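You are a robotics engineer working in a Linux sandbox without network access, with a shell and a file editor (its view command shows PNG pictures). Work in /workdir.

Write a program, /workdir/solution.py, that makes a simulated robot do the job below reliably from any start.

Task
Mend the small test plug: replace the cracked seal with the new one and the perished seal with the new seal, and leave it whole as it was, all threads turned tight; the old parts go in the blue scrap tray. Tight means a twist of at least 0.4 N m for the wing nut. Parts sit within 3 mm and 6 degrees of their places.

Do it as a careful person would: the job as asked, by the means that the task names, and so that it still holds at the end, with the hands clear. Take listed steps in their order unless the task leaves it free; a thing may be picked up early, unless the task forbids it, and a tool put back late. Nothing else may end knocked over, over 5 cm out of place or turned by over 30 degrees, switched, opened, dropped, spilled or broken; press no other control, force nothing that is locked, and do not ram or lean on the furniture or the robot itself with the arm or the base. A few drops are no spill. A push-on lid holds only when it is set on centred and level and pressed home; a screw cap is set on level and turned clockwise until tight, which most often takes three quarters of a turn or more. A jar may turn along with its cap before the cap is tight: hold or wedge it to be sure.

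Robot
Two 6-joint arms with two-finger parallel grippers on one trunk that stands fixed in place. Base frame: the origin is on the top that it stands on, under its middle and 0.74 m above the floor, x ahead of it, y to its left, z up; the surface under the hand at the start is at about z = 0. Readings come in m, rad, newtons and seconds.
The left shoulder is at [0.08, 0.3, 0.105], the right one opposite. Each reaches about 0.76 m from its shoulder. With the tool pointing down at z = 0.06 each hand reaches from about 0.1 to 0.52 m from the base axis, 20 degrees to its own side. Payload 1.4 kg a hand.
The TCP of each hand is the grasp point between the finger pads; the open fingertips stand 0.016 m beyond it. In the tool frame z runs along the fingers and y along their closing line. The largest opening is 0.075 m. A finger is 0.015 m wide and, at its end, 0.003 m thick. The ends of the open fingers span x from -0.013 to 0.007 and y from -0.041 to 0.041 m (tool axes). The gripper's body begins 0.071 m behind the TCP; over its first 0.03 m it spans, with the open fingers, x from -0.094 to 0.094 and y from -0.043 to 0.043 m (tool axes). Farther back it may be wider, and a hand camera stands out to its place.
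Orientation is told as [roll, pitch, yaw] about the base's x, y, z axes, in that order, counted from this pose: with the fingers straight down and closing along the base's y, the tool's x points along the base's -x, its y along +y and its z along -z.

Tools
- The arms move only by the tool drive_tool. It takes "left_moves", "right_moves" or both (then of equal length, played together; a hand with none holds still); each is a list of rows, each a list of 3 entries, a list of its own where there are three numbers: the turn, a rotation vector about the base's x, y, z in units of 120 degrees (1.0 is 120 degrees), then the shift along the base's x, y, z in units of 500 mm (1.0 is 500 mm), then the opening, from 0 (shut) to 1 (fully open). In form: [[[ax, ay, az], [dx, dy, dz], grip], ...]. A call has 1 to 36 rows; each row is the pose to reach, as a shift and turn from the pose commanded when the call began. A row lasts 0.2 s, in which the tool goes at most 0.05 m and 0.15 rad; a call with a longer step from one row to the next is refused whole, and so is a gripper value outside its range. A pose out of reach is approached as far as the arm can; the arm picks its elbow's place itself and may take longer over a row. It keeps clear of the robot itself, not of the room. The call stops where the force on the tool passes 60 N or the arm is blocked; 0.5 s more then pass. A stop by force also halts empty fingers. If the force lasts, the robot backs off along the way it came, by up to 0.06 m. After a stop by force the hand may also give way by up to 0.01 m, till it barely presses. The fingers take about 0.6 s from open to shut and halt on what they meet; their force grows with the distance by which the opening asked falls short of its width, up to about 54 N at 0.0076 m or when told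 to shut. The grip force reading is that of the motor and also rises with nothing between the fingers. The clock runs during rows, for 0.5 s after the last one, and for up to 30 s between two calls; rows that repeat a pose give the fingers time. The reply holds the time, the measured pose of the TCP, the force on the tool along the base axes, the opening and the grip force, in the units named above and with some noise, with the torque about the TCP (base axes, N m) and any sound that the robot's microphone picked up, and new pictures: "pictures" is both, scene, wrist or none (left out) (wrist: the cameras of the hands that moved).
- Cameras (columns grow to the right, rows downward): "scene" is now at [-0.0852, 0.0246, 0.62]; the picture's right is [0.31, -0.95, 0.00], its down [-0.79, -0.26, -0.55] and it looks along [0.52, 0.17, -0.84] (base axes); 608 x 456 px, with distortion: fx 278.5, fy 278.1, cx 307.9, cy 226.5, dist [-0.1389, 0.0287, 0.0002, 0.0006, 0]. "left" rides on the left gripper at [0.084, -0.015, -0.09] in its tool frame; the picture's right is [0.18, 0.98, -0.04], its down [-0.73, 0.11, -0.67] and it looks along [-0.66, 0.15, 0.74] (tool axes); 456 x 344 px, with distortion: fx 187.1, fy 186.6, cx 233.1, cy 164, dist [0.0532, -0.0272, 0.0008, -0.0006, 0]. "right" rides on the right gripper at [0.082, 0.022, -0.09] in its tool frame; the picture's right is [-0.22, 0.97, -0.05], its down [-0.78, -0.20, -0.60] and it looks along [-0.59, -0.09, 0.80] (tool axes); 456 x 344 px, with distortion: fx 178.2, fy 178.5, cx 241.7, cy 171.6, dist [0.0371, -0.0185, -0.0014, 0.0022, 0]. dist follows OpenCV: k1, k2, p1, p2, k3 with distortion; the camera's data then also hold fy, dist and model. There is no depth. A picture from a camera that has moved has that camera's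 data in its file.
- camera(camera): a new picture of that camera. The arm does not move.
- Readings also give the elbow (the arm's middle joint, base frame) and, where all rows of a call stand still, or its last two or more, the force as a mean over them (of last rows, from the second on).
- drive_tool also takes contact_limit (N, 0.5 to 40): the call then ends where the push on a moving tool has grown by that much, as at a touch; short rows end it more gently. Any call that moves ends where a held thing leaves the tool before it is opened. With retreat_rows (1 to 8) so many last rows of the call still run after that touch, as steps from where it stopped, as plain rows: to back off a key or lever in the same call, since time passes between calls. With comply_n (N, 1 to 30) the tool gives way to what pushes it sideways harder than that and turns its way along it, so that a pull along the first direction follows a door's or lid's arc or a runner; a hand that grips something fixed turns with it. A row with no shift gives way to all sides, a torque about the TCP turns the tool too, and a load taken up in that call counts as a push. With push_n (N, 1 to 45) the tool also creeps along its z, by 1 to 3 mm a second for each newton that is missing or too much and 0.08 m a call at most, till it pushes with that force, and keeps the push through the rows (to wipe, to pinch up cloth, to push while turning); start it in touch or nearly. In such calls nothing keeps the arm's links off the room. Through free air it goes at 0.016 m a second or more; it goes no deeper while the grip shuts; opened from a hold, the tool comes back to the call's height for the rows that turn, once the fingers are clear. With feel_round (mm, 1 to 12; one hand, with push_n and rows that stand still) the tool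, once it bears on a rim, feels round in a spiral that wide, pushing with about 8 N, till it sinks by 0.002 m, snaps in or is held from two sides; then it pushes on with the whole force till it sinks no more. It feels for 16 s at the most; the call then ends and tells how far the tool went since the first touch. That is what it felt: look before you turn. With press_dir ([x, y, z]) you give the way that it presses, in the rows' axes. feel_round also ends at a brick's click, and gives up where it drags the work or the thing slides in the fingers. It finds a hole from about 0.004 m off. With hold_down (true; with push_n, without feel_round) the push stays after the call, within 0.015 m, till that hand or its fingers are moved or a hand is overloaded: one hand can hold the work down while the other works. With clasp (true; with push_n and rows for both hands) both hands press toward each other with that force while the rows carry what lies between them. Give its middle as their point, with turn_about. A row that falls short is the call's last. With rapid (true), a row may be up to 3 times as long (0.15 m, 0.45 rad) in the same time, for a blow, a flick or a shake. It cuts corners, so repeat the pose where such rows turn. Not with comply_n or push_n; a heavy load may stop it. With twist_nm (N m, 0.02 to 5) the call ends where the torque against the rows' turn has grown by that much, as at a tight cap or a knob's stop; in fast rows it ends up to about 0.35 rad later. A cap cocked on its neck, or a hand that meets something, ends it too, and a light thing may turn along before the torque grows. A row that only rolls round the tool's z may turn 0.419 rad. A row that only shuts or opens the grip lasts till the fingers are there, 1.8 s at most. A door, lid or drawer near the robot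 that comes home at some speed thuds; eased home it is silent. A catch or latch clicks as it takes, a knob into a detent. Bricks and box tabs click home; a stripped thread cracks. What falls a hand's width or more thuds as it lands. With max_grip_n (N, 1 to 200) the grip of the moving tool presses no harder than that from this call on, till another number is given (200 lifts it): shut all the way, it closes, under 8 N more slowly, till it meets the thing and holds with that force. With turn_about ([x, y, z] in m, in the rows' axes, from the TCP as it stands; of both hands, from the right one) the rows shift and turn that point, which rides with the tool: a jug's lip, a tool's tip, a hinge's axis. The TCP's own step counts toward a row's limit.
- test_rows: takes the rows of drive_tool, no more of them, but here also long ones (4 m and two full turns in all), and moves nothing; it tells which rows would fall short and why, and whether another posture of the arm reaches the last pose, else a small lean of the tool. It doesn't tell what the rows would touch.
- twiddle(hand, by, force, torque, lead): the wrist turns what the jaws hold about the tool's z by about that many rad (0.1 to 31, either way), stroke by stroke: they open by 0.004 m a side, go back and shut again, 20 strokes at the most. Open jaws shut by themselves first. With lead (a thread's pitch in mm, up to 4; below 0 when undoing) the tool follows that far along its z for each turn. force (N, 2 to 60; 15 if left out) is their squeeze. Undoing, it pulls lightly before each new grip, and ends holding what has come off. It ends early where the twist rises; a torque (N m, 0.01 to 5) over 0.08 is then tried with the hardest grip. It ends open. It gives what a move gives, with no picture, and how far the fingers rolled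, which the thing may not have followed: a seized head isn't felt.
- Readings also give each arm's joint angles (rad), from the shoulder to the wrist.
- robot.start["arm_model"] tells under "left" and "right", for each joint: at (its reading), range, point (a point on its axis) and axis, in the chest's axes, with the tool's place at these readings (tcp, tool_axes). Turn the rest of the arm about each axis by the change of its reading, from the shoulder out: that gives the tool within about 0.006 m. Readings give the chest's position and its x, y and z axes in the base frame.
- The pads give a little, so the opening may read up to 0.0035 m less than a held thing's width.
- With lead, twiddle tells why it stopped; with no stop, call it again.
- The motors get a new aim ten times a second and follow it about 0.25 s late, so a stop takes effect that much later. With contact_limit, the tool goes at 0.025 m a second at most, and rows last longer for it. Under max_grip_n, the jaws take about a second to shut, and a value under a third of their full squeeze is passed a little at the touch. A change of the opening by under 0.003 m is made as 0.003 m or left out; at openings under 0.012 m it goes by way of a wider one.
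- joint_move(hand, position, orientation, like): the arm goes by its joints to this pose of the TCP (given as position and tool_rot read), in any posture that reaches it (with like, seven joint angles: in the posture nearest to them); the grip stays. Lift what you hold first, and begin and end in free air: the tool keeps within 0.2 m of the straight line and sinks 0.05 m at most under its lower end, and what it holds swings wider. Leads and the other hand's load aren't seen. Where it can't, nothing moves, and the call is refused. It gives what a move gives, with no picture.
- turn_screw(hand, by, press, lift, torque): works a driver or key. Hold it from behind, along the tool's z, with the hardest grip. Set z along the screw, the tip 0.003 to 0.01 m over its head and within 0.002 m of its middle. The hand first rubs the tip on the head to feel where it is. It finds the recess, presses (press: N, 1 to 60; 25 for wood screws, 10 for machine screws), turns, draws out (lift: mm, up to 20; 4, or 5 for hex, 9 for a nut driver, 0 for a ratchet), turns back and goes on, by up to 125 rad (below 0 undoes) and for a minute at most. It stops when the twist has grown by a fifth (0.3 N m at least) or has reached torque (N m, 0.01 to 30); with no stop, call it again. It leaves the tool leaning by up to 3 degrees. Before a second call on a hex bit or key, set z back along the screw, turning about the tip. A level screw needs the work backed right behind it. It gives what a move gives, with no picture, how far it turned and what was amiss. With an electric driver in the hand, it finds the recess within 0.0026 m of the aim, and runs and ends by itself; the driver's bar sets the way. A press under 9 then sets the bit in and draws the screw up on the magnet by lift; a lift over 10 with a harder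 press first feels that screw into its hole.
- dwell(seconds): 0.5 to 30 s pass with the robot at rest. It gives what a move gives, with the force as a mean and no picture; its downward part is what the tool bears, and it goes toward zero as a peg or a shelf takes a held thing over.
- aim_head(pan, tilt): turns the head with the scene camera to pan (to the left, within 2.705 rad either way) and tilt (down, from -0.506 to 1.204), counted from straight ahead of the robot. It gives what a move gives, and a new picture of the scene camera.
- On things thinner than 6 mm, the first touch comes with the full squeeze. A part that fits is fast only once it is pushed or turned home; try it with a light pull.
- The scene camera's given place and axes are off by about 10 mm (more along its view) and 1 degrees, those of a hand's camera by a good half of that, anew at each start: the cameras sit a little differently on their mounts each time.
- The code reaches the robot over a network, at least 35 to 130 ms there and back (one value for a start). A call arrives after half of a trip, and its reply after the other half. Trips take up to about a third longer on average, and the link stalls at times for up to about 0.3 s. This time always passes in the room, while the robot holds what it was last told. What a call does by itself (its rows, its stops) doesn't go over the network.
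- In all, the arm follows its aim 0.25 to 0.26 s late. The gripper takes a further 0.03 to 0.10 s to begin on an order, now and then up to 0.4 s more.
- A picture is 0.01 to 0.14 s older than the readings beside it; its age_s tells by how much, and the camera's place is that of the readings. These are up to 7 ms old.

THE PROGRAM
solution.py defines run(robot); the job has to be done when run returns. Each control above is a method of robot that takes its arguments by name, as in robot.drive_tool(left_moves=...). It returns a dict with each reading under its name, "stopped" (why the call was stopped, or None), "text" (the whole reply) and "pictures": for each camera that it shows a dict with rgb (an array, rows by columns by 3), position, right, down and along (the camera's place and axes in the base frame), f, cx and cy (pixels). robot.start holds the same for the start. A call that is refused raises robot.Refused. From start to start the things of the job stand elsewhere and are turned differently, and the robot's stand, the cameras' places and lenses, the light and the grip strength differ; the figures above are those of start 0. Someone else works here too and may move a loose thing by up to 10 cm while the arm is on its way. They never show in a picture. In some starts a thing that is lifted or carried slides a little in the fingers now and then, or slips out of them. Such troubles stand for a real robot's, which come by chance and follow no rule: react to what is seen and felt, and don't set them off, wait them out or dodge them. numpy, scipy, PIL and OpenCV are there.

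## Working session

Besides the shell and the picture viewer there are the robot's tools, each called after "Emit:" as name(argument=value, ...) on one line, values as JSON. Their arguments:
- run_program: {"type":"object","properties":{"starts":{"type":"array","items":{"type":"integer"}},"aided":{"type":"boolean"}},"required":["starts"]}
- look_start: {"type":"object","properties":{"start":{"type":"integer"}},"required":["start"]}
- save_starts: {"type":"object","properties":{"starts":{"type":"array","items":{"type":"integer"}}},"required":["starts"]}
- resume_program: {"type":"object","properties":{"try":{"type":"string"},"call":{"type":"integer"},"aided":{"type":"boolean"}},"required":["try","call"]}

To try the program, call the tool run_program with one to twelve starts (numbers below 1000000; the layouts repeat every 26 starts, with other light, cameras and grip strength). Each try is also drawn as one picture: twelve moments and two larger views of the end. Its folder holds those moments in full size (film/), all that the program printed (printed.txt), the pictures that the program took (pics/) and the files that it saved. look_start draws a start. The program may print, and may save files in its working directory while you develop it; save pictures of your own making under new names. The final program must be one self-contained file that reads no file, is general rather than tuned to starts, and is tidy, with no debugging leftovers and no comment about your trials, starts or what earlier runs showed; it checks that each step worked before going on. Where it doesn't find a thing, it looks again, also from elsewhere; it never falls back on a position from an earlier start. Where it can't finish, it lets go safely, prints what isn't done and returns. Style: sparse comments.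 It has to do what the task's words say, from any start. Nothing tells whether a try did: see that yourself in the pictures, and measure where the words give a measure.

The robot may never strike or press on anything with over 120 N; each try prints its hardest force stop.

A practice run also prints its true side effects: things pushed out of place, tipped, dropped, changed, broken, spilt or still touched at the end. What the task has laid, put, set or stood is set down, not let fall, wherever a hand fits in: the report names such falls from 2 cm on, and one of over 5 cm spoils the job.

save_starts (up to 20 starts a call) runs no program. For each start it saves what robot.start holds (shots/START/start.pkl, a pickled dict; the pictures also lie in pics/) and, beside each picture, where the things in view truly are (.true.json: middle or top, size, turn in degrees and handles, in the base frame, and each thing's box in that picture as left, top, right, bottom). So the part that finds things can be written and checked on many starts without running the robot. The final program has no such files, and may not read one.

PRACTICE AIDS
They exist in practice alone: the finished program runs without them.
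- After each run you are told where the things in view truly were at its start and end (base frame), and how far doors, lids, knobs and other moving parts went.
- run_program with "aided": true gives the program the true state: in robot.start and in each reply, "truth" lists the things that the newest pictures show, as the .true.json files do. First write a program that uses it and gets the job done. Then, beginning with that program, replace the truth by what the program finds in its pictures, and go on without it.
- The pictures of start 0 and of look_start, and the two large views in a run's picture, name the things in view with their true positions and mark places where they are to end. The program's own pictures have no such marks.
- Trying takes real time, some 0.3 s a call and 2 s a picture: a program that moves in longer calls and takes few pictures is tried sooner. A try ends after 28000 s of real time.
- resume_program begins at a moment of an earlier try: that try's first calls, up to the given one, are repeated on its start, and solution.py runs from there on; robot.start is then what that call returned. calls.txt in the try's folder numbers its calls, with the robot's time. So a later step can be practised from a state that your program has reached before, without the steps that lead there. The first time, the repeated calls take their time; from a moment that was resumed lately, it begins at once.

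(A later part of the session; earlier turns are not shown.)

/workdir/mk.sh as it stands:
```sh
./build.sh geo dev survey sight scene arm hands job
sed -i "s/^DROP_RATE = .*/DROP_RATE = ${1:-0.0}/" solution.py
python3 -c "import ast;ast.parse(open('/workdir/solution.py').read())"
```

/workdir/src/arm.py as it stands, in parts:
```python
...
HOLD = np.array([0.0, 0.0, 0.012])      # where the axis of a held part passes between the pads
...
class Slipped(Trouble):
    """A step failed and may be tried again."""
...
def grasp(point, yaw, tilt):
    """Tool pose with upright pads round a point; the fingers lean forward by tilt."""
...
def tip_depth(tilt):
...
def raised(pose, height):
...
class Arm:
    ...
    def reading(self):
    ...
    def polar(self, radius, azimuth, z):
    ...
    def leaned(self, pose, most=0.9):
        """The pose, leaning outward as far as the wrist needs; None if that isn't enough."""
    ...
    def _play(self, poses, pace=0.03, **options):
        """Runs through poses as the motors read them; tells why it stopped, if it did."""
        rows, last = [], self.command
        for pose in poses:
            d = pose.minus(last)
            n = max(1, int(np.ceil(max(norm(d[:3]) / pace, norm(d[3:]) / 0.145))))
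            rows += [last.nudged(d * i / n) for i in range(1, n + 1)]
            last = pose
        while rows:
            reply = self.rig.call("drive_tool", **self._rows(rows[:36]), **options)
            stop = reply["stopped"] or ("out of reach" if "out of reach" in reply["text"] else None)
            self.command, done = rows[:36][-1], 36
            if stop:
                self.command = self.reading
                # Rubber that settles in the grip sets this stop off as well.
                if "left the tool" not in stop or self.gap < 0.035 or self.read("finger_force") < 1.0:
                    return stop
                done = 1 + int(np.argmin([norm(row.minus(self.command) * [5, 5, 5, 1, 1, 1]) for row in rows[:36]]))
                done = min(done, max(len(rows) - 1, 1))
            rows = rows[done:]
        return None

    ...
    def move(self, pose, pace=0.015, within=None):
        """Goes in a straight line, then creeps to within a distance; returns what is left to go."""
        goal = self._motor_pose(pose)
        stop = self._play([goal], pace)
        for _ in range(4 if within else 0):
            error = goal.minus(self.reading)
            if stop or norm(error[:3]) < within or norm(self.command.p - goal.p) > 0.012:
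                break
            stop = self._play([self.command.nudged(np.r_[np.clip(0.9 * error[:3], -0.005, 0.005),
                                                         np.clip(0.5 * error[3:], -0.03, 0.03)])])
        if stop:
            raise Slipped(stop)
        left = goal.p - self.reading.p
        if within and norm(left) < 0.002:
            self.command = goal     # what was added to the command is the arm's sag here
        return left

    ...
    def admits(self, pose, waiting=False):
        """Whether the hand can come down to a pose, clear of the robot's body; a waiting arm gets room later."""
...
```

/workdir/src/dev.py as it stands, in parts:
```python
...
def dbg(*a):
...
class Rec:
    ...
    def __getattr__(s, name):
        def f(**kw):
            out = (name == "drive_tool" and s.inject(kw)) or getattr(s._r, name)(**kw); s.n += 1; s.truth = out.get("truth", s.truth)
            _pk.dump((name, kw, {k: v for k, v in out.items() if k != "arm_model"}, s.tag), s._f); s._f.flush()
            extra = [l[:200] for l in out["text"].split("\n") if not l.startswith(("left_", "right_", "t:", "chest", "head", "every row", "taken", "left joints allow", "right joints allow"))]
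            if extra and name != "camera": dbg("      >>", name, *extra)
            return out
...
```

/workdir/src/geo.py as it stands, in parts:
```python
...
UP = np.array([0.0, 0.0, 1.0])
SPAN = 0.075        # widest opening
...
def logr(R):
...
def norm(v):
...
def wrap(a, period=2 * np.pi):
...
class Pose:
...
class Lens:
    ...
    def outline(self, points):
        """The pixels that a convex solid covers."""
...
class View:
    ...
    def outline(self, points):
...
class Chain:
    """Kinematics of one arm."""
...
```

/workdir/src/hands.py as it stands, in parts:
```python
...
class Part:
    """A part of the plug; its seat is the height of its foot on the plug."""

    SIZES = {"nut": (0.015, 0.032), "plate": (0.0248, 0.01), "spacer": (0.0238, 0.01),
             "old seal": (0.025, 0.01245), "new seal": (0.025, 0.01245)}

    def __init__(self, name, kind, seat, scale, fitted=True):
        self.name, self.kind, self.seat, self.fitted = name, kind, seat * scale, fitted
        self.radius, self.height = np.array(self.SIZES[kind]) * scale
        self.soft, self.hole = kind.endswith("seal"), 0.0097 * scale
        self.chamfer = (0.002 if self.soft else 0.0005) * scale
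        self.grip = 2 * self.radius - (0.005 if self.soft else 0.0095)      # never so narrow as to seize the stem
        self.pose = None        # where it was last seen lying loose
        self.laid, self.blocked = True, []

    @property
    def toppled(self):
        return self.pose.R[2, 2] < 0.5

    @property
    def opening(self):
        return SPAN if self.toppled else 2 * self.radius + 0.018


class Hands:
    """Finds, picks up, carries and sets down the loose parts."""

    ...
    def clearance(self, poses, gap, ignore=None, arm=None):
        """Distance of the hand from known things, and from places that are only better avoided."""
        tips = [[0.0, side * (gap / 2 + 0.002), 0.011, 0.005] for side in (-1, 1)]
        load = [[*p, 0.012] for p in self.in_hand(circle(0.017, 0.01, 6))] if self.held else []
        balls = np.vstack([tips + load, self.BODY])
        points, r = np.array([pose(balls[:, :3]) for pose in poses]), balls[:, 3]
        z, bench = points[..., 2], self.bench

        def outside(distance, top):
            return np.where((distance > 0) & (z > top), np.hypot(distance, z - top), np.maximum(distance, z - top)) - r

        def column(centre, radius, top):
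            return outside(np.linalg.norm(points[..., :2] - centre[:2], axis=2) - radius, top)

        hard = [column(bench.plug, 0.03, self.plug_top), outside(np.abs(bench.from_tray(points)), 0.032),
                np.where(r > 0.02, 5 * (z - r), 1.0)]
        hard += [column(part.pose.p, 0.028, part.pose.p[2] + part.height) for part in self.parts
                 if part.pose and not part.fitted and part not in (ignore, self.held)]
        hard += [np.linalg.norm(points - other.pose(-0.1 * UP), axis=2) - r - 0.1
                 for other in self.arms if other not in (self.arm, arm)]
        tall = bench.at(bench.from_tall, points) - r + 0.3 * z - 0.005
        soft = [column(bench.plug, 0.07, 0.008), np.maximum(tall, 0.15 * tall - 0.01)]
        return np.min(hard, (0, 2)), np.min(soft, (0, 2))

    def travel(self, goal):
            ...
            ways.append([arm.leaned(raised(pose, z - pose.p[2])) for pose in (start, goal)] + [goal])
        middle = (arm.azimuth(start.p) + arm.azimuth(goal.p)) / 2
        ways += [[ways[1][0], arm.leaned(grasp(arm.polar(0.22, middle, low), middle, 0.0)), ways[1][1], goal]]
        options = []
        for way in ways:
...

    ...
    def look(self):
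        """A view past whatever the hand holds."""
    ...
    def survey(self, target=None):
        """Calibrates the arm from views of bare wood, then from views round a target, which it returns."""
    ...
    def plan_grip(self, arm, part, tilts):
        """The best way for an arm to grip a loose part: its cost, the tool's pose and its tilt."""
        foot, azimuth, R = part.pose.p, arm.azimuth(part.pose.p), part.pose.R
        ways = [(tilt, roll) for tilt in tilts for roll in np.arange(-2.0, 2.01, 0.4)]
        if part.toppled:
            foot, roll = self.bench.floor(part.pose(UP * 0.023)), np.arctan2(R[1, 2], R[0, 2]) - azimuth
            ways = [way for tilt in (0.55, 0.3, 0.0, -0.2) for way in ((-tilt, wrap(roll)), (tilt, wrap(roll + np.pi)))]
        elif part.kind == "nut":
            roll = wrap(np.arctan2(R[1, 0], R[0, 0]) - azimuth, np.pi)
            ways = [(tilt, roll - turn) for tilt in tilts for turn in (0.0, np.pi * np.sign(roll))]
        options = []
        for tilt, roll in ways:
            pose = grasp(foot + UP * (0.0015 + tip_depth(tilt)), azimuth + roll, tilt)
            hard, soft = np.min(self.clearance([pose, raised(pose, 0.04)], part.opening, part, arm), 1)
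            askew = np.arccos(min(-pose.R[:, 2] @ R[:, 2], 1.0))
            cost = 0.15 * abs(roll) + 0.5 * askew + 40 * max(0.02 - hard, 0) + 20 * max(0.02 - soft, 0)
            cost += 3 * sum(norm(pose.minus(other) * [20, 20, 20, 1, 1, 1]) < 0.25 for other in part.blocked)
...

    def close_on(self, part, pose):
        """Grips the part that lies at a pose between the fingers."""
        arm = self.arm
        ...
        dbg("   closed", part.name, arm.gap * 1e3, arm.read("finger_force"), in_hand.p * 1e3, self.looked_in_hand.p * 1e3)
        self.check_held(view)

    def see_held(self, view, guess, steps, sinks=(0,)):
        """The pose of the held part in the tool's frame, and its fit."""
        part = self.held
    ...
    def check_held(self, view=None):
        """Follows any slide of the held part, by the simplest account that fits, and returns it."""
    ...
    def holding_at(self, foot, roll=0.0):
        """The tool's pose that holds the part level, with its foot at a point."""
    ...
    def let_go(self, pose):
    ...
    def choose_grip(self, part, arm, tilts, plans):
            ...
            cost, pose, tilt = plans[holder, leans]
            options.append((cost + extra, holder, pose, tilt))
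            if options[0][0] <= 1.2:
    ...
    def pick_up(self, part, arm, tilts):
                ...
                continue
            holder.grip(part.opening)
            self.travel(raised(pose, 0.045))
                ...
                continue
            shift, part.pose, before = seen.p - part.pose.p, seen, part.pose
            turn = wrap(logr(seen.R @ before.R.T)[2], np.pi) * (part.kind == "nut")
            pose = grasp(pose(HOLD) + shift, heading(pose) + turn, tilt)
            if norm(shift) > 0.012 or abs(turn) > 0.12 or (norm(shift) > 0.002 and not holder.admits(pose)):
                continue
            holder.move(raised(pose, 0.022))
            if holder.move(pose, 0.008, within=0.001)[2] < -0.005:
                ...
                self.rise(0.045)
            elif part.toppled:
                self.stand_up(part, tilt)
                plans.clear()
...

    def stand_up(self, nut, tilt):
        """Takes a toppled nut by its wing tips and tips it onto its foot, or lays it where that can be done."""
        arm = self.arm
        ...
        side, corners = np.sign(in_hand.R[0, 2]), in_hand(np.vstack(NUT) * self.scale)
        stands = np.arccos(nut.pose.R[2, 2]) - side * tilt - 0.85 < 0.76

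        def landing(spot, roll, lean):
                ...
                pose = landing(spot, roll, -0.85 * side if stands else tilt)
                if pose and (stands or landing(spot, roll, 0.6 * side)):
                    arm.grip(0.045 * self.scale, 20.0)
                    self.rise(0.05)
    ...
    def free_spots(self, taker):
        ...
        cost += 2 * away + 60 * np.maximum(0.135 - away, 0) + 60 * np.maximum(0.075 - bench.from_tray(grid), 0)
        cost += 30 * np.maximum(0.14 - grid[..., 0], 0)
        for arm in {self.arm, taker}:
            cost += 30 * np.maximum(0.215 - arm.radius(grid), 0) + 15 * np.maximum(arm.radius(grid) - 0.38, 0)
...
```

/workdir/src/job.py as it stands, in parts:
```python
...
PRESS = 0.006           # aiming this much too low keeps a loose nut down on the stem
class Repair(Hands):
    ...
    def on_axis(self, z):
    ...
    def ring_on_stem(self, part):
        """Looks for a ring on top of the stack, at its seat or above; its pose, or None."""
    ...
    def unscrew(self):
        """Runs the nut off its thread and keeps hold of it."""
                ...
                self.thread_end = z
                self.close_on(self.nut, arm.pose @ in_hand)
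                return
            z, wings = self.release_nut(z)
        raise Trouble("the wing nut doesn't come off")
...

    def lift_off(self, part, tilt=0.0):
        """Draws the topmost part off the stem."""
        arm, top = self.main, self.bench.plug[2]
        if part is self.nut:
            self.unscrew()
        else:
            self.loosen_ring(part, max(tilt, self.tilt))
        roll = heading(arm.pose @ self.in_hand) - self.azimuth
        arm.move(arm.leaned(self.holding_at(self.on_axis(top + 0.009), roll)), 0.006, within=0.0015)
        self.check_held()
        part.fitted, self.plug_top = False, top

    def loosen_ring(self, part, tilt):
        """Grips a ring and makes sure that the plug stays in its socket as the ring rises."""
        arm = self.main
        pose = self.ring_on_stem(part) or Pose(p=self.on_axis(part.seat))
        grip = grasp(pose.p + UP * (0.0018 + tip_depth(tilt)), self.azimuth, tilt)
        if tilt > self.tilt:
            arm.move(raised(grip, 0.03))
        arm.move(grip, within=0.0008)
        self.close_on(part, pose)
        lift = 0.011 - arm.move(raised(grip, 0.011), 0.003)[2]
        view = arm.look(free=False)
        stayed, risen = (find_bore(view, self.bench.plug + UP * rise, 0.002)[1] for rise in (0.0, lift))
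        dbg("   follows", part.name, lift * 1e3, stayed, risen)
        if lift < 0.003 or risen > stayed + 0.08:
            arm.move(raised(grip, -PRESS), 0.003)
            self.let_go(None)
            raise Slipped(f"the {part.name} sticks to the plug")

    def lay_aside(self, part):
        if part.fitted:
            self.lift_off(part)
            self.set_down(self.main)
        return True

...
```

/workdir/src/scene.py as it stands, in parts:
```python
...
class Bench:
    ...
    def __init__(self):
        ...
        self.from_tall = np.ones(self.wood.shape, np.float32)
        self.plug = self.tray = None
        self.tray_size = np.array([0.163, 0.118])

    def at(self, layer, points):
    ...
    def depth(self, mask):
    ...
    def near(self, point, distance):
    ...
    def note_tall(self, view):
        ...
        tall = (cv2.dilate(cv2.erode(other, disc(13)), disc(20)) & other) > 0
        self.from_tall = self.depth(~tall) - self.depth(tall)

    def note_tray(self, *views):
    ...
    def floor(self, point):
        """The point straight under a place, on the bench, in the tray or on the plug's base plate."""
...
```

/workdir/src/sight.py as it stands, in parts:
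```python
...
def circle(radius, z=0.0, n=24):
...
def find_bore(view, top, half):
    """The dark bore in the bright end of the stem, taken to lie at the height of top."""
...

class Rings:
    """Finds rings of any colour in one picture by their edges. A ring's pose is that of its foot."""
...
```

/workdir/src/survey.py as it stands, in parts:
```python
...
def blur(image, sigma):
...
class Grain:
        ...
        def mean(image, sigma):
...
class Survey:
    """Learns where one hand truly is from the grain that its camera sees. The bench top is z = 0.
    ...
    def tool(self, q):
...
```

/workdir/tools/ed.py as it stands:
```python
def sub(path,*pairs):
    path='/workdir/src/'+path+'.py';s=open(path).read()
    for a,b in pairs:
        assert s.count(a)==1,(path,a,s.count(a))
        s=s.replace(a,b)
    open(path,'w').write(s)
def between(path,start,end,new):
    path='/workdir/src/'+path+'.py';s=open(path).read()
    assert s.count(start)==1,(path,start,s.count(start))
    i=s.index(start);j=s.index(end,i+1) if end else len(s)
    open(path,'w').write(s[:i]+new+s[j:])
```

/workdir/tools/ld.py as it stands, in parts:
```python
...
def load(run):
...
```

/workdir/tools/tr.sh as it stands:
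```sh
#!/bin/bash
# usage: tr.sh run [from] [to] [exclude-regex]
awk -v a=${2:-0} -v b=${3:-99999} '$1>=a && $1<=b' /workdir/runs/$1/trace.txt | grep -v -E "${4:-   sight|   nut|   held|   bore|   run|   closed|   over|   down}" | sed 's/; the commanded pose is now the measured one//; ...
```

```bash
cd /workdir && cat > tools/t6.py <<'EOF'
import sys,glob,re,pickle; sys.path.insert(0,'/workdir/tools')
from rp2 import *
from scipy.spatial import cKDTree
builtins.dbg=lambda *a: None
B=pickle.load(open('/tmp/benches.pkl','rb'))
for lay in sorted(B):
    b,v,board,state,T,t=B[lay]
    tree=cKDTree(board)
    out=[]
    for h in('left','right'):
        arm=Arm.__new__(Arm); arm.name=h
        arm.chain=Chain(state['arm_model'][h],np.array(state['chest position'])*UP); arm.survey=Survey(arm.chain,Pose())
        bench=b
        bare = cv2.blur(bench.wood.astype(np.float32), (41, 41)) + np.minimum(bench.from_tall - 0.1, 0) * 5
        bare -= 3 * np.abs(arm.radius(bench.GRID) - 0.27) + 0.5 * np.abs(bench.GRID[..., 1] - 0.7 * arm.chain.foot[1])
        bare[bench.near(bench.plug, 0.18) | (bench.GRID[..., 0] < 0.15) | (arm.radius(bench.GRID) < 0.23)] = -9
        spot = bench.GRID.reshape(-1, 3)[bare.argmax()]
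        radius, azimuth = arm.radius(spot), arm.azimuth(spot)
        poses=[arm.leaned(grasp(spot+UP*z,azimuth,0)) for z in(.18,.125,.065)]
        for back, roll in ((0.06, 0.0), (0.02, 0.8), (0.01, 1.5), (0.01, 0.0), (0.02, -0.8), (0.01, -1.5)):
            poses.append(arm.leaned(grasp(arm.polar(max(radius-back,.19),azimuth,.15),azimuth+roll,0)))
        true=min((tree.query(p(Hands.BODY[:,:3]))[0]-Hands.BODY[:,3]).min() for p in poses)
        az=arm.azimuth(np.array(state[h+'_position']))
        home=arm.leaned(grasp(arm.polar(.19,az,.18),az,0))
        th=(tree.query(home(Hands.BODY[:,:3]))[0]-Hands.BODY[:,3]).min()
        out.append(f"{h[0]} spot {spot[0]:.2f},{spot[1]:5.2f} bare {bare.max():5.2f} tall {b.at(b.from_tall,spot):.3f} true {true:.3f} home {th:.3f} rplug {arm.radius(b.plug):.2f}")
    print(f"{lay:2d}",' | '.join(out))
EOF
python3 tools/t6.py; W=200 bash tools/tr.sh 026_start76 | tail -30
```

```text
 0 l spot 0.16, 0.05 bare  0.92 tall 0.242 true 0.198 home 0.367 rplug 0.30 | r spot 0.22,-0.08 bare  0.93 tall 0.116 true 0.097 home 0.009 rplug 0.52
 1 l spot 0.18, 0.06 bare  0.81 tall 0.303 true 0.274 home 0.317 rplug 0.43 | r spot 0.30,-0.19 bare  0.94 tall 0.159 true 0.110 home 0.237 rplug 0.41
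 2 l spot 0.15, 0.04 bare  0.89 tall 0.291 true 0.227 home 0.354 rplug 0.37 | r spot 0.27,-0.13 bare  0.96 tall 0.142 true 0.066 home 0.131 rplug 0.53
 3 l spot 0.18, 0.06 bare  0.92 tall 0.296 true 0.309 home 0.290 rplug 0.39 | r spot 0.30,-0.17 bare  0.98 tall 0.212 true 0.207 home 0.325 rplug 0.45
 4 l spot 0.20, 0.07 bare  0.93 tall 0.261 true 0.312 home 0.341 rplug 0.41 | r spot 0.32,-0.21 bare  1.00 tall 0.196 true 0.170 home 0.295 rplug 0.47
 5 l spot 0.21, 0.08 bare  0.85 tall 0.212 true 0.155 home 0.352 rplug 0.32 | r spot 0.31,-0.20 bare  1.00 tall 0.125 true 0.051 home 0.149 rplug 0.57
 8 l spot 0.32, 0.21 bare  1.00 tall 0.179 true 0.424 home 0.552 rplug 0.46 | r spot 0.16,-0.05 bare  0.92 tall 0.254 true 0.167 home 0.048 rplug 0.37
 9 l spot 0.16, 0.05 bare  0.92 tall 0.294 true 0.213 home 0.346 rplug 0.27 | r spot 0.32,-0.24 bare  0.97 tall 0.112 true -0.005 home 0.112 rplug 0.52
10 l spot 0.16, 0.05 bare  0.92 tall 0.320 true 0.274 home 0.244 rplug 0.37 | r spot 0.30,-0.18 bare  0.98 tall 0.267 true 0.118 home 0.258 rplug 0.46
11 l spot 0.19, 0.06 bare  0.83 tall 0.238 true 0.202 home 0.361 rplug 0.31 | r spot 0.31,-0.20 bare  0.99 tall 0.113 true 0.112 home 0.213 rplug 0.59
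12 l spot 0.22, 0.08 bare  0.93 tall 0.287 true 0.291 home 0.327 rplug 0.47 | r spot 0.32,-0.23 bare  0.99 tall 0.229 true 0.181 home 0.309 rplug 0.39
13 l spot 0.18, 0.06 bare  0.92 tall 0.201 true 0.166 home 0.312 rplug 0.31 | r spot 0.31,-0.20 bare  1.00 tall 0.138 true 0.066 home 0.170 rplug 0.59
14 l spot 0.33, 0.31 bare  0.87 tall 0.186 true 0.255 home 0.360 rplug 0.37 | r spot 0.24,-0.10 bare  0.94 tall 0.109 true 0.084 home 0.081 rplug 0.55
15 l spot 0.16, 0.05 bare  0.92 tall 0.207 true 0.168 home 0.332 rplug 0.31 | r spot 0.20,-0.07 bare  0.93 tall 0.102 true 0.082 home 0.076 rplug 0.50
16 l spot 0.26, 0.12 bare  0.95 tall 0.257 true 0.200 home 0.316 rplug 0.45 | r spot 0.32,-0.21 bare  1.00 tall 0.243 true 0.188 home 0.321 rplug 0.40
17 l spot 0.19, 0.06 bare  0.93 tall 0.168 true 0.130 home 0.315 rplug 0.36 | r spot 0.33,-0.27 bare  0.96 tall 0.101 true 0.042 home 0.118 rplug 0.54
18 l spot 0.17, 0.05 bare  0.92 tall 0.210 true 0.183 home 0.349 rplug 0.34 | r spot 0.31,-0.20 bare  0.99 tall 0.103 true 0.063 home 0.159 rplug 0.61
19 l spot 0.21, 0.08 bare  0.89 tall 0.101 true 0.047 home 0.274 rplug 0.33 | r spot 0.31,-0.20 bare  0.98 tall 0.102 true 0.047 home 0.136 rplug 0.62
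20 l spot 0.15, 0.04 bare  0.87 tall 0.266 true 0.255 home 0.085 rplug 0.44 | r spot 0.16,-0.05 bare  0.92 tall 0.252 true 0.289 home 0.453 rplug 0.38
21 l spot 0.22, 0.08 bare  0.93 tall 0.190 true 0.130 home 0.311 rplug 0.29 | r spot 0.31,-0.20 bare  1.00 tall 0.122 true 0.074 home 0.172 rplug 0.60
22 l spot 0.15, 0.04 bare  0.76 tall 0.284 true 0.322 home 0.264 rplug 0.50 | r spot 0.32,-0.24 bare  0.98 tall 0.231 true 0.182 home 0.320 rplug 0.40
23 l spot 0.15, 0.06 bare  0.86 tall 0.434 true 0.297 home 0.259 rplug 0.41 | r spot 0.33,-0.26 bare  0.87 tall 0.409 true 0.125 home 0.261 rplug 0.38
24 l spot 0.15, 0.03 bare  0.77 tall 0.132 true 0.084 home 0.289 rplug 0.22 | r spot 0.15,-0.01 bare  0.69 tall 0.100 true 0.070 home 0.038 rplug 0.52
25 l spot 0.21, 0.08 bare  0.93 tall 0.209 true 0.157 home 0.355 rplug 0.37 | r spot 0.31,-0.20 bare  1.00 tall 0.137 true 0.061 home 0.159 rplug 0.58
508 >> test_rows left hand would fall short: row 2, 3, 4 (row 2: the arm would meet the robot's body; short by 0.069 m and 0.0 rad; no clear posture reaches the last pose from here)
509 >> test_rows left hand would fall short: row 2, 3, 4 (row 2: the arm would meet the robot's body; short by 0.069 m and 0.279 rad; no clear posture reaches the last pose from here; it does with the
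   (+45)
556 >> test_rows right hand would fall short: row 1, 2, 3, 4 (row 1: the arm would meet the other arm; short by 0.137 m and 0.646 rad; no clear posture reaches the last pose from here)
556 pick yellow spacer right [ 74. -54.5 0. ] 0.3 0.0 -0.0
558 >> drive_tool stops so far: 1, the hardest at 60 N
560 >> drive_tool stops so far: 1, the hardest at 60 N
   (+17)
594 align -0.0 -6.25 0.0 15.147
594 survey right [0.15 0. 0. ] [ 6.1 -0.49 -0.02 -0.14 0.62 -0.12 0. 0.39 0.44 -3.1 -1.82 3.74 0.67 -0.03 -0.9 ] [0, 34, 99, 198, 166, 281, 79, 15, 209, 11, 30] 2
595 >> test_rows right hand would fall short: row 3, 4 (row 3: the arm would meet the robot's body; short by 0.036 m and 0.0 rad; no clear posture reaches the last pose from here; it does with the too
596 >> test_rows right hand would fall short: row 2, 3, 4 (row 2: the arm would meet the robot's body; short by 0.02 m and 0.105 rad; no clear posture reaches the last pose from here; it does with the
   (+10)
607 pick yellow spacer right [ 74. -54.5 0. ] 0.48 0.0 -1.2
608 >> drive_tool stops so far: 1, the hardest at 60 N
610 >> drive_tool stops so far: 1, the hardest at 60 N
   (+8)
627 >> aim_head stops so far: 1, the hardest at 60 N
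629 >> drive_tool stops so far: 1, the hardest at 60 N
631 >> drive_tool stops so far: 1, the hardest at 60 N
   (+8)
648 >> aim_head stops so far: 1, the hardest at 60 N
649 >> aim_head stops so far: 1, the hardest at 60 N
650 >> test_rows left hand would fall short: row 1, 2, 3, 4 (row 1: the arm would meet the robot's body; short by 0.074 m and 0.349 rad; no clear posture reaches the last pose from here)
651 >> test_rows left hand would fall short: row 1, 2, 3, 4 (row 1: the arm would meet the robot's body; short by 0.074 m and 0.349 rad; no clear posture reaches the last pose from here)
   (+88)
740 >> test_rows right hand would fall short: row 1, 2, 3, 4 (row 1: the arm would meet the robot's body; short by 0.041 m and 0.192 rad; no clear posture reaches the last pose from here)
741 >> test_rows right hand would fall short: row 1, 2, 3, 4 (row 1: the arm would meet the robot's body; short by 0.041 m and 0.192 rad; no clear posture reaches the last pose from here)
   (+69)
812 >> drive_tool stops so far: 1, the hardest at 60 N
```

```bash
cd /workdir && cp -r src /tmp/src_026 && cat > /tmp/e1.py <<'EOF'
import sys; sys.path.insert(0,'/workdir/tools')
from ed import *
sub('dev',('"left joints allow", "right joints allow"','"left joints allow", "right joints allow", "stops so far"'))
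sub('scene',
('''        self.plug = self.tray = None
''','''        self.plug = self.tray = None
        self.eye = np.zeros(3)
'''),
('''        self.from_tall = self.depth(~tall) - self.depth(tall)
''','''        self.from_tall, self.eye = self.depth(~tall) - self.depth(tall), view.pose.p

    def clear_of_tall(self, points):
        """Distance of points in the air from tall things, which are taken to lean back like an easel."""
        away, z = (points - self.eye) * [1, 1, 0], points[..., 2]
        away *= (0.45 * z / np.linalg.norm(away, axis=-1))[..., None]
        return self.at(self.from_tall, points - away) - 0.15 * z
'''))
sub('hands',
('''                np.where(r > 0.02, 5 * (z - r), 1.0)]''','''                column(np.zeros(2), 0.05, 0.3), np.where(r > 0.02, 5 * (z - r), 1.0)]'''),
('''        tall = bench.at(bench.from_tall, points) - r + 0.3 * z - 0.005''','''        tall = bench.clear_of_tall(points) - r - 0.005'''),
('''        middle = (arm.azimuth(start.p) + arm.azimuth(goal.p)) / 2
        ways += [[ways[1][0], arm.leaned(grasp(arm.polar(0.22, middle, low), middle, 0.0)), ways[1][1], goal]]
''','''        ends = [arm.azimuth(start.p), arm.azimuth(goal.p)]
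        for radius, azimuths in ((0.22, [np.mean(ends)]), (0.18, ends)):
            drawn_in = [arm.leaned(grasp(arm.polar(radius, azimuth, low), azimuth, 0.0)) for azimuth in azimuths]
            ways.append([ways[1][0], *drawn_in, ways[1][1], goal])
'''),
('''        self.laid, self.blocked = True, []
''','''        self.bite = 0.0018 if self.soft else 0.0025     # fingertips above its foot when it is drawn off
        self.laid, self.blocked = True, []
'''),
('''    @property
    def opening(self):
        return SPAN if self.toppled else 2 * self.radius + 0.018
''','''    @property
    def heading(self):
        """That of a hand which takes the nut by its hub or, if it has toppled, by its wing tips."""
        return np.arctan2(*self.pose.R[1::-1, 2 if self.toppled else 0])

    def square_to(self, pose):
        return self.kind != "nut" or abs(wrap(heading(pose) - self.heading, np.pi)) < 0.15

    def opening(self, pose):
        return 2 * self.radius + 0.018 if self.square_to(pose) and not self.toppled else SPAN
'''),
('''        foot, azimuth, R = part.pose.p, arm.azimuth(part.pose.p), part.pose.R
        ways = [(tilt, roll) for tilt in tilts for roll in np.arange(-2.0, 2.01, 0.4)]
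        if part.toppled:
            foot, roll = self.bench.floor(part.pose(UP * 0.023)), np.arctan2(R[1, 2], R[0, 2]) - azimuth
            ways = [way for tilt in (0.55, 0.3, 0.0, -0.2) for way in ((-tilt, wrap(roll)), (tilt, wrap(roll + np.pi)))]
        elif part.kind == "nut":
            roll = wrap(np.arctan2(R[1, 0], R[0, 0]) - azimuth, np.pi)
            ways = [(tilt, roll - turn) for tilt in tilts for turn in (0.0, np.pi * np.sign(roll))]
        options = []
        for tilt, roll in ways:
            pose = grasp(foot + UP * (0.0015 + tip_depth(tilt)), azimuth + roll, tilt)
            hard, soft = np.min(self.clearance([pose, raised(pose, 0.04)], part.opening, part, arm), 1)
            askew = np.arccos(min(-pose.R[:, 2] @ R[:, 2], 1.0))
''','''        foot, azimuth = part.pose.p, arm.azimuth(part.pose.p)
        ways = [(foot, tilt, roll) for tilt in tilts for roll in np.arange(-2.0, 2.01, 0.4)]
        if part.toppled:
            middle, tips = (self.bench.floor(part.pose(UP * z)) for z in (0.01, 0.023))
            ways = [(middle, tilt, roll) for _, tilt, roll in ways]
            ways += [(tips, side * tilt, wrap(part.heading - azimuth + turn))
                     for tilt in (0.55, 0.3, 0.0, -0.2) for side, turn in ((-1, 0.0), (1, np.pi))]
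        elif part.kind == "nut":
            ways += [(foot, tilt, wrap(part.heading - azimuth + turn)) for tilt in tilts for turn in (0.0, np.pi)]
        options = []
        for point, tilt, roll in ways:
            pose = grasp(point + UP * (0.0015 + tip_depth(tilt)), azimuth + roll, tilt)
            hard, soft = np.min(self.clearance([pose, raised(pose, 0.04)], part.opening(pose), part, arm), 1)
            askew = np.arccos(min(-pose.R[:, 2] @ part.pose.R[:, 2], 1.0)) if part.square_to(pose) else 3.5 + abs(tilt)
'''),
('''            options.append((cost + extra, holder, pose, tilt))''',
'''            options.append((cost + extra + (holder not in (arm, self.arm)) * (2 - holder.survey.settled), holder, pose, tilt))'''),
('''            holder.grip(part.opening)''','''            holder.grip(part.opening(pose))'''),
('''            shift, part.pose, before = seen.p - part.pose.p, seen, part.pose
            turn = wrap(logr(seen.R @ before.R.T)[2], np.pi) * (part.kind == "nut")
            pose = grasp(pose(HOLD) + shift, heading(pose) + turn, tilt)
            if norm(shift) > 0.012 or abs(turn) > 0.12 or (norm(shift) > 0.002 and not holder.admits(pose)):
                continue
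''','''            before, facing, part.pose = part.pose, part.heading, seen
            shift, turn = seen.p - before.p, wrap(part.heading - facing, np.pi) * (part.kind == "nut")
            pose = grasp(pose(HOLD) + shift, heading(pose) + turn, tilt)
            if norm(shift) > 0.012 or abs(turn) > 0.12 or seen.R[:, 2] @ before.R[:, 2] < 0.5:
                continue
            if norm(shift) > 0.002 and not holder.admits(pose):
                continue
'''),
('''            elif part.toppled:
                self.stand_up(part, tilt)''','''            elif part.toppled or not part.square_to(pose):
                self.stand_up(part, tilt, part.square_to(pose))'''),
('''    def stand_up(self, nut, tilt):
        """Takes a toppled nut by its wing tips and tips it onto its foot, or lays it where that can be done."""''',
'''    def stand_up(self, nut, tilt, by_tips):
        """Tips a toppled nut onto its foot, or lays a nut that lies awkwardly where it can be taken better."""'''),
('''        stands = np.arccos(nut.pose.R[2, 2]) - side * tilt - 0.85 < 0.76''','''        stands = by_tips and np.arccos(nut.pose.R[2, 2]) - side * tilt - 0.85 < 0.76'''),
('''                if pose and (stands or landing(spot, roll, 0.6 * side)):
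                    arm.grip(0.045 * self.scale, 20.0)''','''                if pose and (stands or not by_tips or landing(spot, roll, 0.6 * side)):
                    arm.grip(0.045 * self.scale if by_tips else 0.012, 20.0)'''),
('''        cost += 30 * np.maximum(0.14 - grid[..., 0], 0)
''','''        cost += 30 * np.maximum(0.14 - grid[..., 0], 0) + 3 * np.maximum(0.23 - np.linalg.norm(grid, axis=2), 0)
'''),
)
sub('hands',('''abs(wrap(heading(pose) - self.heading, np.pi)) < 0.15''','''abs(wrap(heading(pose) - self.heading, np.pi)) < 0.01'''))
sub('sight',('''class Rings:''','''def came_along(before, after, foot, ring):
    """Whether what lay just under a gripped ring still hangs under it in a later view."""
    own, under = (before.outline(foot + np.vstack([circle(radius, z) for z in heights]))
                  for radius, heights in ((ring.radius + 0.001, (-0.002, ring.height)), (ring.radius, (-0.011, 0.0))))
    first, second = (np.log(blur(view.rgb.astype(np.float32), 0.8) + 20) for view in (before, after))
    change = (first - second)[under & ~own & ~before.hidden]
    dbg("   along", len(change), change.std())
    return len(change) > 20 and change.std() < 0.19


class Rings:'''))
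between('job','    def lift_off','    def lay_aside','''    def lift_off(self, part, tilt=0.0):
        """Draws the topmost part off the stem."""
        arm, top = self.main, self.bench.plug[2]
        gripped = self.unscrew() if part is self.nut else self.loosen_ring(part, max(tilt, self.tilt))
        roll, foot = heading(arm.pose @ self.in_hand) - self.azimuth, gripped.tool(self.looked_in_hand.p)
        arm.move(arm.leaned(self.holding_at(self.on_axis(top + 0.009), roll)), 0.006, within=0.0015)
        view = arm.look()
        self.check_held(view)
        if part.kind in ("spacer", "plate") and part.bite < 0.005 and came_along(gripped, view, foot, part):
            part.bite += 0.0015
            arm.move(self.holding_at(self.on_axis(part.seat), roll), 0.006, within=0.0015)
            self.let_go(None)
            raise Slipped(f"a seal came up with the {part.name}")
        part.fitted, self.plug_top = False, top

    def loosen_ring(self, part, tilt):
        """Grips a ring and makes sure that the plug stays in its socket as the ring rises."""
        arm = self.main
        pose = self.ring_on_stem(part) or Pose(p=self.on_axis(part.seat))
        grip = grasp(pose.p + UP * (part.bite + tip_depth(tilt)), self.azimuth, tilt)
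        if tilt > self.tilt:
            arm.move(raised(grip, 0.03))
        arm.move(grip, within=0.0008)
        gripped = self.close_on(part, pose)
        lift = 0.011 - arm.move(raised(grip, 0.011), 0.003)[2]
        view = arm.look(free=False)
        stayed, risen = (find_bore(view, self.bench.plug + UP * rise, 0.002)[1] for rise in (0.0, lift))
        dbg("   follows", part.name, lift * 1e3, stayed, risen)
        if lift < 0.003 or risen > stayed + 0.08:
            arm.move(raised(grip, -PRESS), 0.003)
            self.let_go(None)
            raise Slipped(f"the {part.name} sticks to the plug")
        return gripped

''')
sub('job',('''                self.close_on(self.nut, arm.pose @ in_hand)
                return
''','''                return self.close_on(self.nut, arm.pose @ in_hand)
'''))
sub('hands',('''        """Grips the part that lies at a pose between the fingers."""''','''        """Grips the part that lies at a pose between the fingers, and gives a view of it."""'''),
('''        self.check_held(view)

    def see_held''','''        self.check_held(view)
        return view

    def see_held'''))
sub('arm',('''        if stop:
            raise Slipped(stop)
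        left = goal.p - self.reading.p
''','''        left = goal.p - self.reading.p
        if stop and (stop != "out of reach" or norm(left) > 0.003):
            raise Slipped(stop)
'''))
EOF
python3 /tmp/e1.py && bash mk.sh && grep -n "heading" src/hands.py | head -30
```

```text
29:    def heading(self):
34:        return self.kind != "nut" or abs(wrap(heading(pose) - self.heading, np.pi)) < 0.01
234:            ways += [(tips, side * tilt, wrap(part.heading - azimuth + turn))
237:            ways += [(foot, tilt, wrap(part.heading - azimuth + turn)) for tilt in tilts for turn in (0.0, np.pi)]
258:            in_hand = view.tool.inv() @ Pose(rz(heading(view.tool)), pose.p)
334:        dbg("pick", part.name, choice[0].name, part.pose.p * 1e3, cost, choice[2], wrap(heading(choice[1]) - choice[0].azimuth(choice[1].p)))
355:            before, facing, part.pose = part.pose, part.heading, seen
356:            shift, turn = seen.p - before.p, wrap(part.heading - facing, np.pi) * (part.kind == "nut")
357:            pose = grasp(pose(HOLD) + shift, heading(pose) + turn, tilt)
```

```bash
cd /workdir && sed -i 's/self.bite = 0.0018 if self.soft else 0.0025 /self.bite = 0.0018 if self.soft else -0.003 /' solution.py && grep -n "self.bite =" solution.py
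```

```text
1135:        self.bite = 0.0018 if self.soft else -0.003     # fingertips above its foot when it is drawn off
```

Emit:
run_program(starts=[83,76,80,2], aided=true)

```text
start 83: the program ran to its end; ended at 1036 s after 786 calls; force stops 0; side effects: none; picture: runs/027_start83/film.png
truly, at the start (base frame, m): new seal middle [0.222, 0.022, 0.002]; yellow spacer middle [0.36, 0.186, 0.07], turned -140.0 degrees; new seal middle [0.453, 0.094, 0.002]; pressure plate middle [0.36, 0.186, 0.091], turned -140.0 degrees; wing nut middle [0.36, 0.186, 0.111], turned -140.0 degrees; cracked seal middle [0.36, 0.186, 0.059]; perished seal middle [0.36, 0.186, 0.08]; blue scrap tray inside top [0.509, 0.336, 0.0], turned -139.0 degrees; test plug body middle [0.36, 0.186, 0.069], turned -140.0 degrees; blue scrap tray middle [0.509, 0.336, 0.012], turned -139.0 degrees; leaflet middle [0.609, 0.014, 0.132], turned -142.0 degrees
truly, at the end (base frame, m): new seal middle [0.36, 0.186, 0.08]; yellow spacer middle [0.36, 0.186, 0.07], turned -82.0 degrees; new seal middle [0.359, 0.186, 0.059]; pressure plate middle [0.359, 0.186, 0.091], turned -90.0 degrees; wing nut middle [0.36, 0.186, 0.111], turned -86.0 degrees; cracked seal middle [0.546, 0.348, 0.007]; perished seal middle [0.489, 0.315, 0.007]; blue scrap tray inside top [0.513, 0.334, 0.0], turned -139.0 degrees; test plug body middle [0.36, 0.186, 0.069], turned -142.0 degrees; blue scrap tray middle [0.513, 0.334, 0.012], turned -139.0 degrees
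The plug is mended and tight, and the old seals are in the scrap tray.

start 76: the program ran to its end; ended at 641 s after 574 calls; force stops 0; side effects: tp spacer is still touched; tp old0 is still touched; picture: runs/027_start76/film.png
truly, at the start (base frame, m): new seal middle [0.14, 0.182, 0.005]; yellow spacer middle [0.246, 0.186, 0.073], turned -134.0 degrees; new seal middle [0.192, 0.057, 0.005]; pressure plate middle [0.246, 0.186, 0.095], turned -134.0 degrees; wing nut middle [0.246, 0.186, 0.115], turned -134.0 degrees; cracked seal middle [0.246, 0.186, 0.062]; perished seal middle [0.246, 0.186, 0.084]; blue scrap tray inside top [0.465, 0.39, 0.003], turned -134.0 degrees; blue scrap tray middle [0.465, 0.39, 0.014], turned -134.0 degrees; test plug body middle [0.246, 0.186, 0.072], turned -134.0 degrees; leaflet middle [0.373, -0.077, 0.129], turned -142.0 degrees
truly, at the end (base frame, m): new seal middle [0.14, 0.182, 0.005]; yellow spacer middle [0.297, 0.503, 0.042], turned -60.0 degrees; new seal middle [0.192, 0.057, 0.005]; pressure plate middle [0.327, 0.294, 0.004], turned -96.0 degrees; wing nut middle [0.379, 0.19, 0.014], turned 159.0 degrees; cracked seal middle [0.297, 0.504, 0.029]; perished seal middle [0.434, 0.362, 0.009]; blue scrap tray inside top [0.465, 0.39, 0.003], turned -134.0 degrees; blue scrap tray middle [0.465, 0.39, 0.014], turned -134.0 degrees; leaflet middle [0.373, -0.077, 0.129], turned -142.0 degrees; test plug body middle [0.245, 0.186, 0.072], turned -134.0 degrees
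Stopped: there is no room for the yellow spacer.
The hand could not be drawn back: there is no room for the yellow spacer.
Not done: lay aside the yellow spacer, scrap the cracked seal, put on the lower new seal, put on the yellow spacer, put on the upper new seal, centre the upper new seal, put on the pressure plate, put on the wing nut, tighten the wing nut.

start 80: the program ran to its end; ended at 1182 s after 971 calls; force stops 0; side effects: none; picture: runs/027_start80/film.png
truly, at the start (base frame, m): new seal middle [0.265, 0.261, 0.003]; yellow spacer middle [0.383, 0.119, 0.07], turned -131.0 degrees; new seal middle [0.142, 0.155, 0.003]; pressure plate middle [0.383, 0.119, 0.092], turned -131.0 degrees; wing nut middle [0.383, 0.119, 0.112], turned -131.0 degrees; cracked seal middle [0.383, 0.119, 0.06]; perished seal middle [0.383, 0.119, 0.081]; blue scrap tray inside top [0.617, 0.311, 0.001], turned -125.0 degrees; test plug body middle [0.383, 0.119, 0.07], turned -131.0 degrees; blue scrap tray middle [0.617, 0.311, 0.013], turned -125.0 degrees; leaflet middle [0.554, -0.038, 0.121], turned -127.0 degrees
truly, at the end (base frame, m): new seal middle [0.383, 0.119, 0.06]; yellow spacer middle [0.383, 0.118, 0.071], turned -84.0 degrees; new seal middle [0.383, 0.119, 0.081]; pressure plate middle [0.383, 0.119, 0.092], turned 157.0 degrees; wing nut middle [0.383, 0.119, 0.112], turned -171.0 degrees; cracked seal middle [0.643, 0.334, 0.007]; perished seal middle [0.596, 0.299, 0.007]; blue scrap tray inside top [0.617, 0.311, 0.001], turned -125.0 degrees; test plug body middle [0.383, 0.119, 0.07], turned -133.0 degrees; blue scrap tray middle [0.617, 0.311, 0.013], turned -125.0 degrees; leaflet middle [0.554, -0.038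, 0.121], turned -127.0 degrees
The plug is mended and tight, and the old seals are in the scrap tray.

start 2: the program ran to its end; ended at 1007 s after 767 calls; force stops 0; side effects: none; picture: runs/027_start2/film.png
truly, at the start (base frame, m): new seal middle [0.265, 0.261, 0.003]; yellow spacer middle [0.383, 0.119, 0.07], turned -131.0 degrees; new seal middle [0.142, 0.155, 0.003]; pressure plate middle [0.383, 0.119, 0.092], turned -131.0 degrees; wing nut middle [0.383, 0.119, 0.112], turned -131.0 degrees; cracked seal middle [0.383, 0.119, 0.06]; perished seal middle [0.383, 0.119, 0.081]; blue scrap tray inside top [0.617, 0.311, 0.001], turned -125.0 degrees; test plug body middle [0.383, 0.119, 0.07], turned -131.0 degrees; blue scrap tray middle [0.617, 0.311, 0.013], turned -125.0 degrees; leaflet middle [0.554, -0.038, 0.121], turned -127.0 degrees
truly, at the end (base frame, m): new seal middle [0.382, 0.119, 0.06]; yellow spacer middle [0.383, 0.119, 0.07], turned -105.0 degrees; new seal middle [0.384, 0.117, 0.081]; pressure plate middle [0.383, 0.118, 0.092], turned -89.0 degrees; wing nut middle [0.383, 0.119, 0.112], turned -169.0 degrees; cracked seal middle [0.636, 0.351, 0.007]; perished seal middle [0.605, 0.295, 0.007]; blue scrap tray inside top [0.617, 0.311, 0.001], turned -125.0 degrees; test plug body middle [0.383, 0.119, 0.07], turned -133.0 degrees; blue scrap tray middle [0.617, 0.311, 0.013], turned -125.0 degrees; leaflet middle [0.554, -0.038, 0.121], turned -127.0 degrees
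The plug is mended and tight, and the old seals are in the scrap tray.
```

```bash
cd /workdir && for r in 83 76 80 2; do echo == $r; grep -E "along|SLIPPED|closed (yellow|pressure)|follows (yel|pres)|pick wing" runs/027_start$r/trace.txt | cut -c1-170| head -30; done
```

```text
== 83
200    closed pressure plate 46.5 29.1 [ 0.1   0.   11.67] [ 1.6   0.12 11.3 ]
203    follows pressure plate 7.862 0.772 0.224
208    along 247 0.405
274    closed yellow spacer 44.4 30.0 [ 1.21  0.   15.24] [ 1.21 -0.37 15.24]
277    follows yellow spacer 11.508 1.015 -0.021
280    along 239 0.177
283 SLIPPED a seal came up with the yellow spacer [([0.36, 0.186, 0.07], -58.0, 0)]
300    closed yellow spacer 44.4 30.1 [ 0.24  0.   14.71] [ 0.24  0.37 15.46]
303    follows yellow spacer 7.905 0.913 -0.001
307    along 242 0.215
347 SLIPPED the cracked seal isn't in the hand [([0.328, 0.055, 0.002], None, None)]
483    closed yellow spacer 44.1 29.3 [ 1.24  0.   17.18] [ 1.05  0.06 17.37]
594    closed pressure plate 46.5 30.1 [-0.23  0.   17.11] [-0.79 -0.19 17.49]
619 pick wing nut left [325.35 315.28   0.  ] 0.0 0.0 -0.0
== 76
223    closed pressure plate 47.3 29.4 [ 1.16  0.   14.63] [ 1.91 -0.62 14.25]
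226    follows pressure plate 4.044 0.522 0.594
231    along 155 0.342
301    closed yellow spacer 45.1 26.6 [-0.11  0.   15.53] [-1.61 -0.44 15.53]
304    follows yellow spacer 10.205 0.888 -0.01
307    along 159 0.088
310 SLIPPED a seal came up with the yellow spacer [([0.246, 0.186, 0.074], -132.0, 0)]
327    closed yellow spacer 45.1 26.9 [-1.24  0.   14.68] [-1.24  0.18 16.18]
330    follows yellow spacer 7.709 0.917 -0.012
334    along 174 0.256
== 80
219    closed pressure plate 46.7 26.8 [-0.86  0.   14.25] [-1.99 -0.31 14.29]
222    follows pressure plate 7.488 0.879 0.115
225    along 359 0.417
290    closed yellow spacer 44.6 26.5 [-1.1   0.   15.16] [-3.11 -0.06 16.54]
293    follows yellow spacer 10.481 0.812 -0.029
296    along 372 0.024
298 SLIPPED a seal came up with the yellow spacer [([0.383, 0.119, 0.071], -128.0, 0)]
319    closed yellow spacer 44.3 26.6 [ 0.14  0.   15.36] [-0.6   0.75 15.58]
322    follows yellow spacer 7.988 0.825 -0.027
326    along 344 0.026
328 SLIPPED a seal came up with the yellow spacer [([0.383, 0.119, 0.071], -128.0, 0)]
348    closed yellow spacer 44.0 31.5 [ 1.55  0.   18.94] [ 1.53  0.56 18.56]
351    follows yellow spacer 11.093 0.835 -0.016
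358    along 318 0.46
472    closed yellow spacer 44.6 26.6 [ 0.06  0.   18.21] [-1.01 -0.06 19.76]
586    closed pressure plate 46.4 26.2 [ 0.8  0.  18.7] [ 0.63 -0.06 19.08]
591 SLIPPED stopped in row 4 (left hand): the held thing left the tool; the commanded pose is now the measured one [([0.447, 0.24, 0.002], -108.0, 0)]
593 SLIPPED the pressure plate isn't in the hand [([0.447, 0.24, 0.002], -108.0, 0)]
644    closed pressure plate 46.7 31.5 [ 0.52  0.   20.27] [ 0.51 -0.07 19.9 ]
670 pick wing nut left [296.55  12.3    0.  ] 0.02 0.04 -0.0
689 SLIPPED stopped in row 7 (left hand): the held thing left the tool; the commanded pose is now the measured one [([0.391, -0.022, 0.016], 94.0, 21)]
691 SLIPPED the wing nut isn't in the hand [([0.394, -0.025, 0.012], 103.0, 0)]
708 pick wing nut left [386.12 -21.87   0.  ] 2.364 0.45 0.404
733 pick wing nut left [297.24  11.86   1.06] 0.545 -0.2 -0.967
739 pick wing nut left [295.99  12.74   0.  ] 0.218 0.04 -0.543
753 SLIPPED stopped in row 4 (left hand): the held thing left the tool; the commanded pose is now the measured one [([0.303, 0.01, 0.012], 97.0, 0)]
755 SLIPPED the wing nut isn't in the hand [([0.303, 0.01, 0.012], 97.0, 0)]
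770 pick wing nut left [295.33  12.92   0.  ] 0.254 0.04 -0.56
== 2
217    closed pressure plate 46.7 26.8 [ 0.16  0.   14.86] [ 0.16  0.56 14.67]
220    follows pressure plate 10.231 0.835 0.205
224    along 272 0.361
288    closed yellow spacer 44.6 25.7 [ 0.25  0.   15.53] [ 0.07 -1.   15.53]
291    follows yellow spacer 10.699 0.889 0.087
296    along 268 0.41
419    closed yellow spacer 44.6 26.4 [ 1.24  0.   17.53] [ 1.05  0.   17.54]
520    closed pressure plate 46.5 26.4 [ 0.96  0.   18.9 ] [ 0.61 -0.37 19.47]
545 pick wing nut left [296.66  13.93   0.  ] 0.031 0.04 -0.077
```

```bash
cd /workdir && cat tools/rp2.py tools/ld.py | head -80
```

```text
"""Replay of a logged run through the current code (a fake robot that returns the logged replies)."""
import sys,time;sys.path.insert(0,'/workdir/src');sys.path.insert(0,'/workdir/tools')
from ld import *
import builtins
builtins.dbg=lambda *a: print(*a)
builtins.truth=lambda n: None
from job import *
np.set_printoptions(precision=2,suppress=True,linewidth=200,legacy="1.25")
def toolpose(o,h): return Pose(Rotation.from_euler('xyz',o[h+'_tool_rot']).as_matrix()@DOWN,o[h+'_position'])
def views(run,upto=10**9,only=None):
    """All hand views of a run, placed as in the run."""
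    L=load(run);state={};S={};V={}
    for n,(name,kw,o,tag) in enumerate(L[:upto+1]):
        state.update({k:x for k,x in o.items() if k!='pictures'})
        if name=='aim_head':
            v=View(o['pictures']['scene']);v.o=dict(state);v.h='scene';V[n]=v
        if name!='camera': continue
        h=kw['camera']
        if h not in S:
            S[h]=Survey(Chain(state['arm_model'][h],np.array(state['chest position'])*UP),toolpose(state,h).inv()@camera_pose(o['pictures'][h]));continue
        s=S[h]
        if s.settled and only is not None and n not in only: continue
        v=View(o['pictures'][h]);v.q=np.array(state[h+'_joint angles'])[s.chain.use];v.gap=state[h+'_finger_gap'];v.o=dict(state);v.h=h
        v.hidden=hand_mask(v,s.mount,v.gap,.0015 if s.settled else .006)
        s.place(v);V[n]=v
        if len(s.views)==9 and not s.settled: s.settle()
    for v in V.values():
        if v.h!='scene': v.tool=v.pose@S[v.h].mount.inv()
    return L,S,V
def thing(o,name): return [t for t in o['truth'] if t['name']==name]
def stem_of(S,V,L):
    R=Repair.__new__(Repair);R.bench=Bench();h=[v.h for v in V.values() if v.h!='scene'][0]
    R.bench.plug=np.r_[thing(L[0][2],'wing nut')[0]['centre'][:2],STEM]
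    return R.measure_stem(S[h].views[-6:]),h
def crop(v,c,polys=(),w=70,h=55,k=3,im=None):
    c=np.round(c).astype(int);im=np.pad(v.rgb if im is None else im,((200,200),(200,200),(0,0)))
    im=cv2.resize(im[c[1]-h+200:c[1]+h+200,c[0]-w+200:c[0]+w+200],None,fx=k,fy=k,interpolation=cv2.INTER_CUBIC)
    for P,col in polys:
        px=((v.pixels(P)-c+[w,h]+.5)*k-.5)*16
        cv2.polylines(im,[cv2.convexHull(px.astype(np.int32))],True,col,1,cv2.LINE_AA,4)
    return im
import pickle,glob,numpy as np,cv2
def load(run):
    d=sorted(glob.glob(f'/workdir/runs/{run}*'))[0] if not run.startswith('/') else run
    L=[]
    with open(d+'/log.pkl','rb') as f:
        while True:
            try: L.append(pickle.load(f))
            except (EOFError,pickle.UnpicklingError): break
    return L
def mosaic(ims,n,path,scale=1):
    ims=[cv2.resize(i,None,fx=scale,fy=scale,interpolation=cv2.INTER_CUBIC) if scale!=1 else i for i in ims]
    H=max(i.shape[0] for i in ims);W=max(i.shape[1] for i in ims)
    ims=[np.pad(i if i.ndim==3 else np.dstack([i]*3),((0,H-i.shape[0]),(0,W-i.shape[1]),(0,0))) for i in ims]
    while len(ims)%n: ims.append(np.zeros_like(ims[0]))
    cv2.imwrite(path,np.vstack([np.hstack(ims[i:i+n]) for i in range(0,len(ims),n)])[:,:,::-1])
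def label(im,t):
    im=np.ascontiguousarray(im).copy()
    cv2.putText(im,str(t),(3,14),cv2.FONT_HERSHEY_SIMPLEX,.45,(0,0,0),3);cv2.putText(im,str(t),(3,14),cv2.FONT_HERSHEY_SIMPLEX,.45,(0,255,0),1);return im
def story(L,a,b,names,h):
    for n in range(a,min(b,len(L))):
        name,kw,o,_=L[n]
        if name in('test_rows',): continue
        T=[(t['centre'],t.get('yaw'),t.get('tilt')) for nm in names for t in o.get('truth',[]) if t['name']==nm]
        print(n,name[:5],len(kw.get(h+'_moves',[])),*([o[h+'_position'],o[h+'_tool_rot'],o[h+'_finger_gap'],o[h+'_finger_force'],o[h+'_ft_force']] if h+'_position' in o else []),*T,(o.get('stopped') or '')[:60])
```

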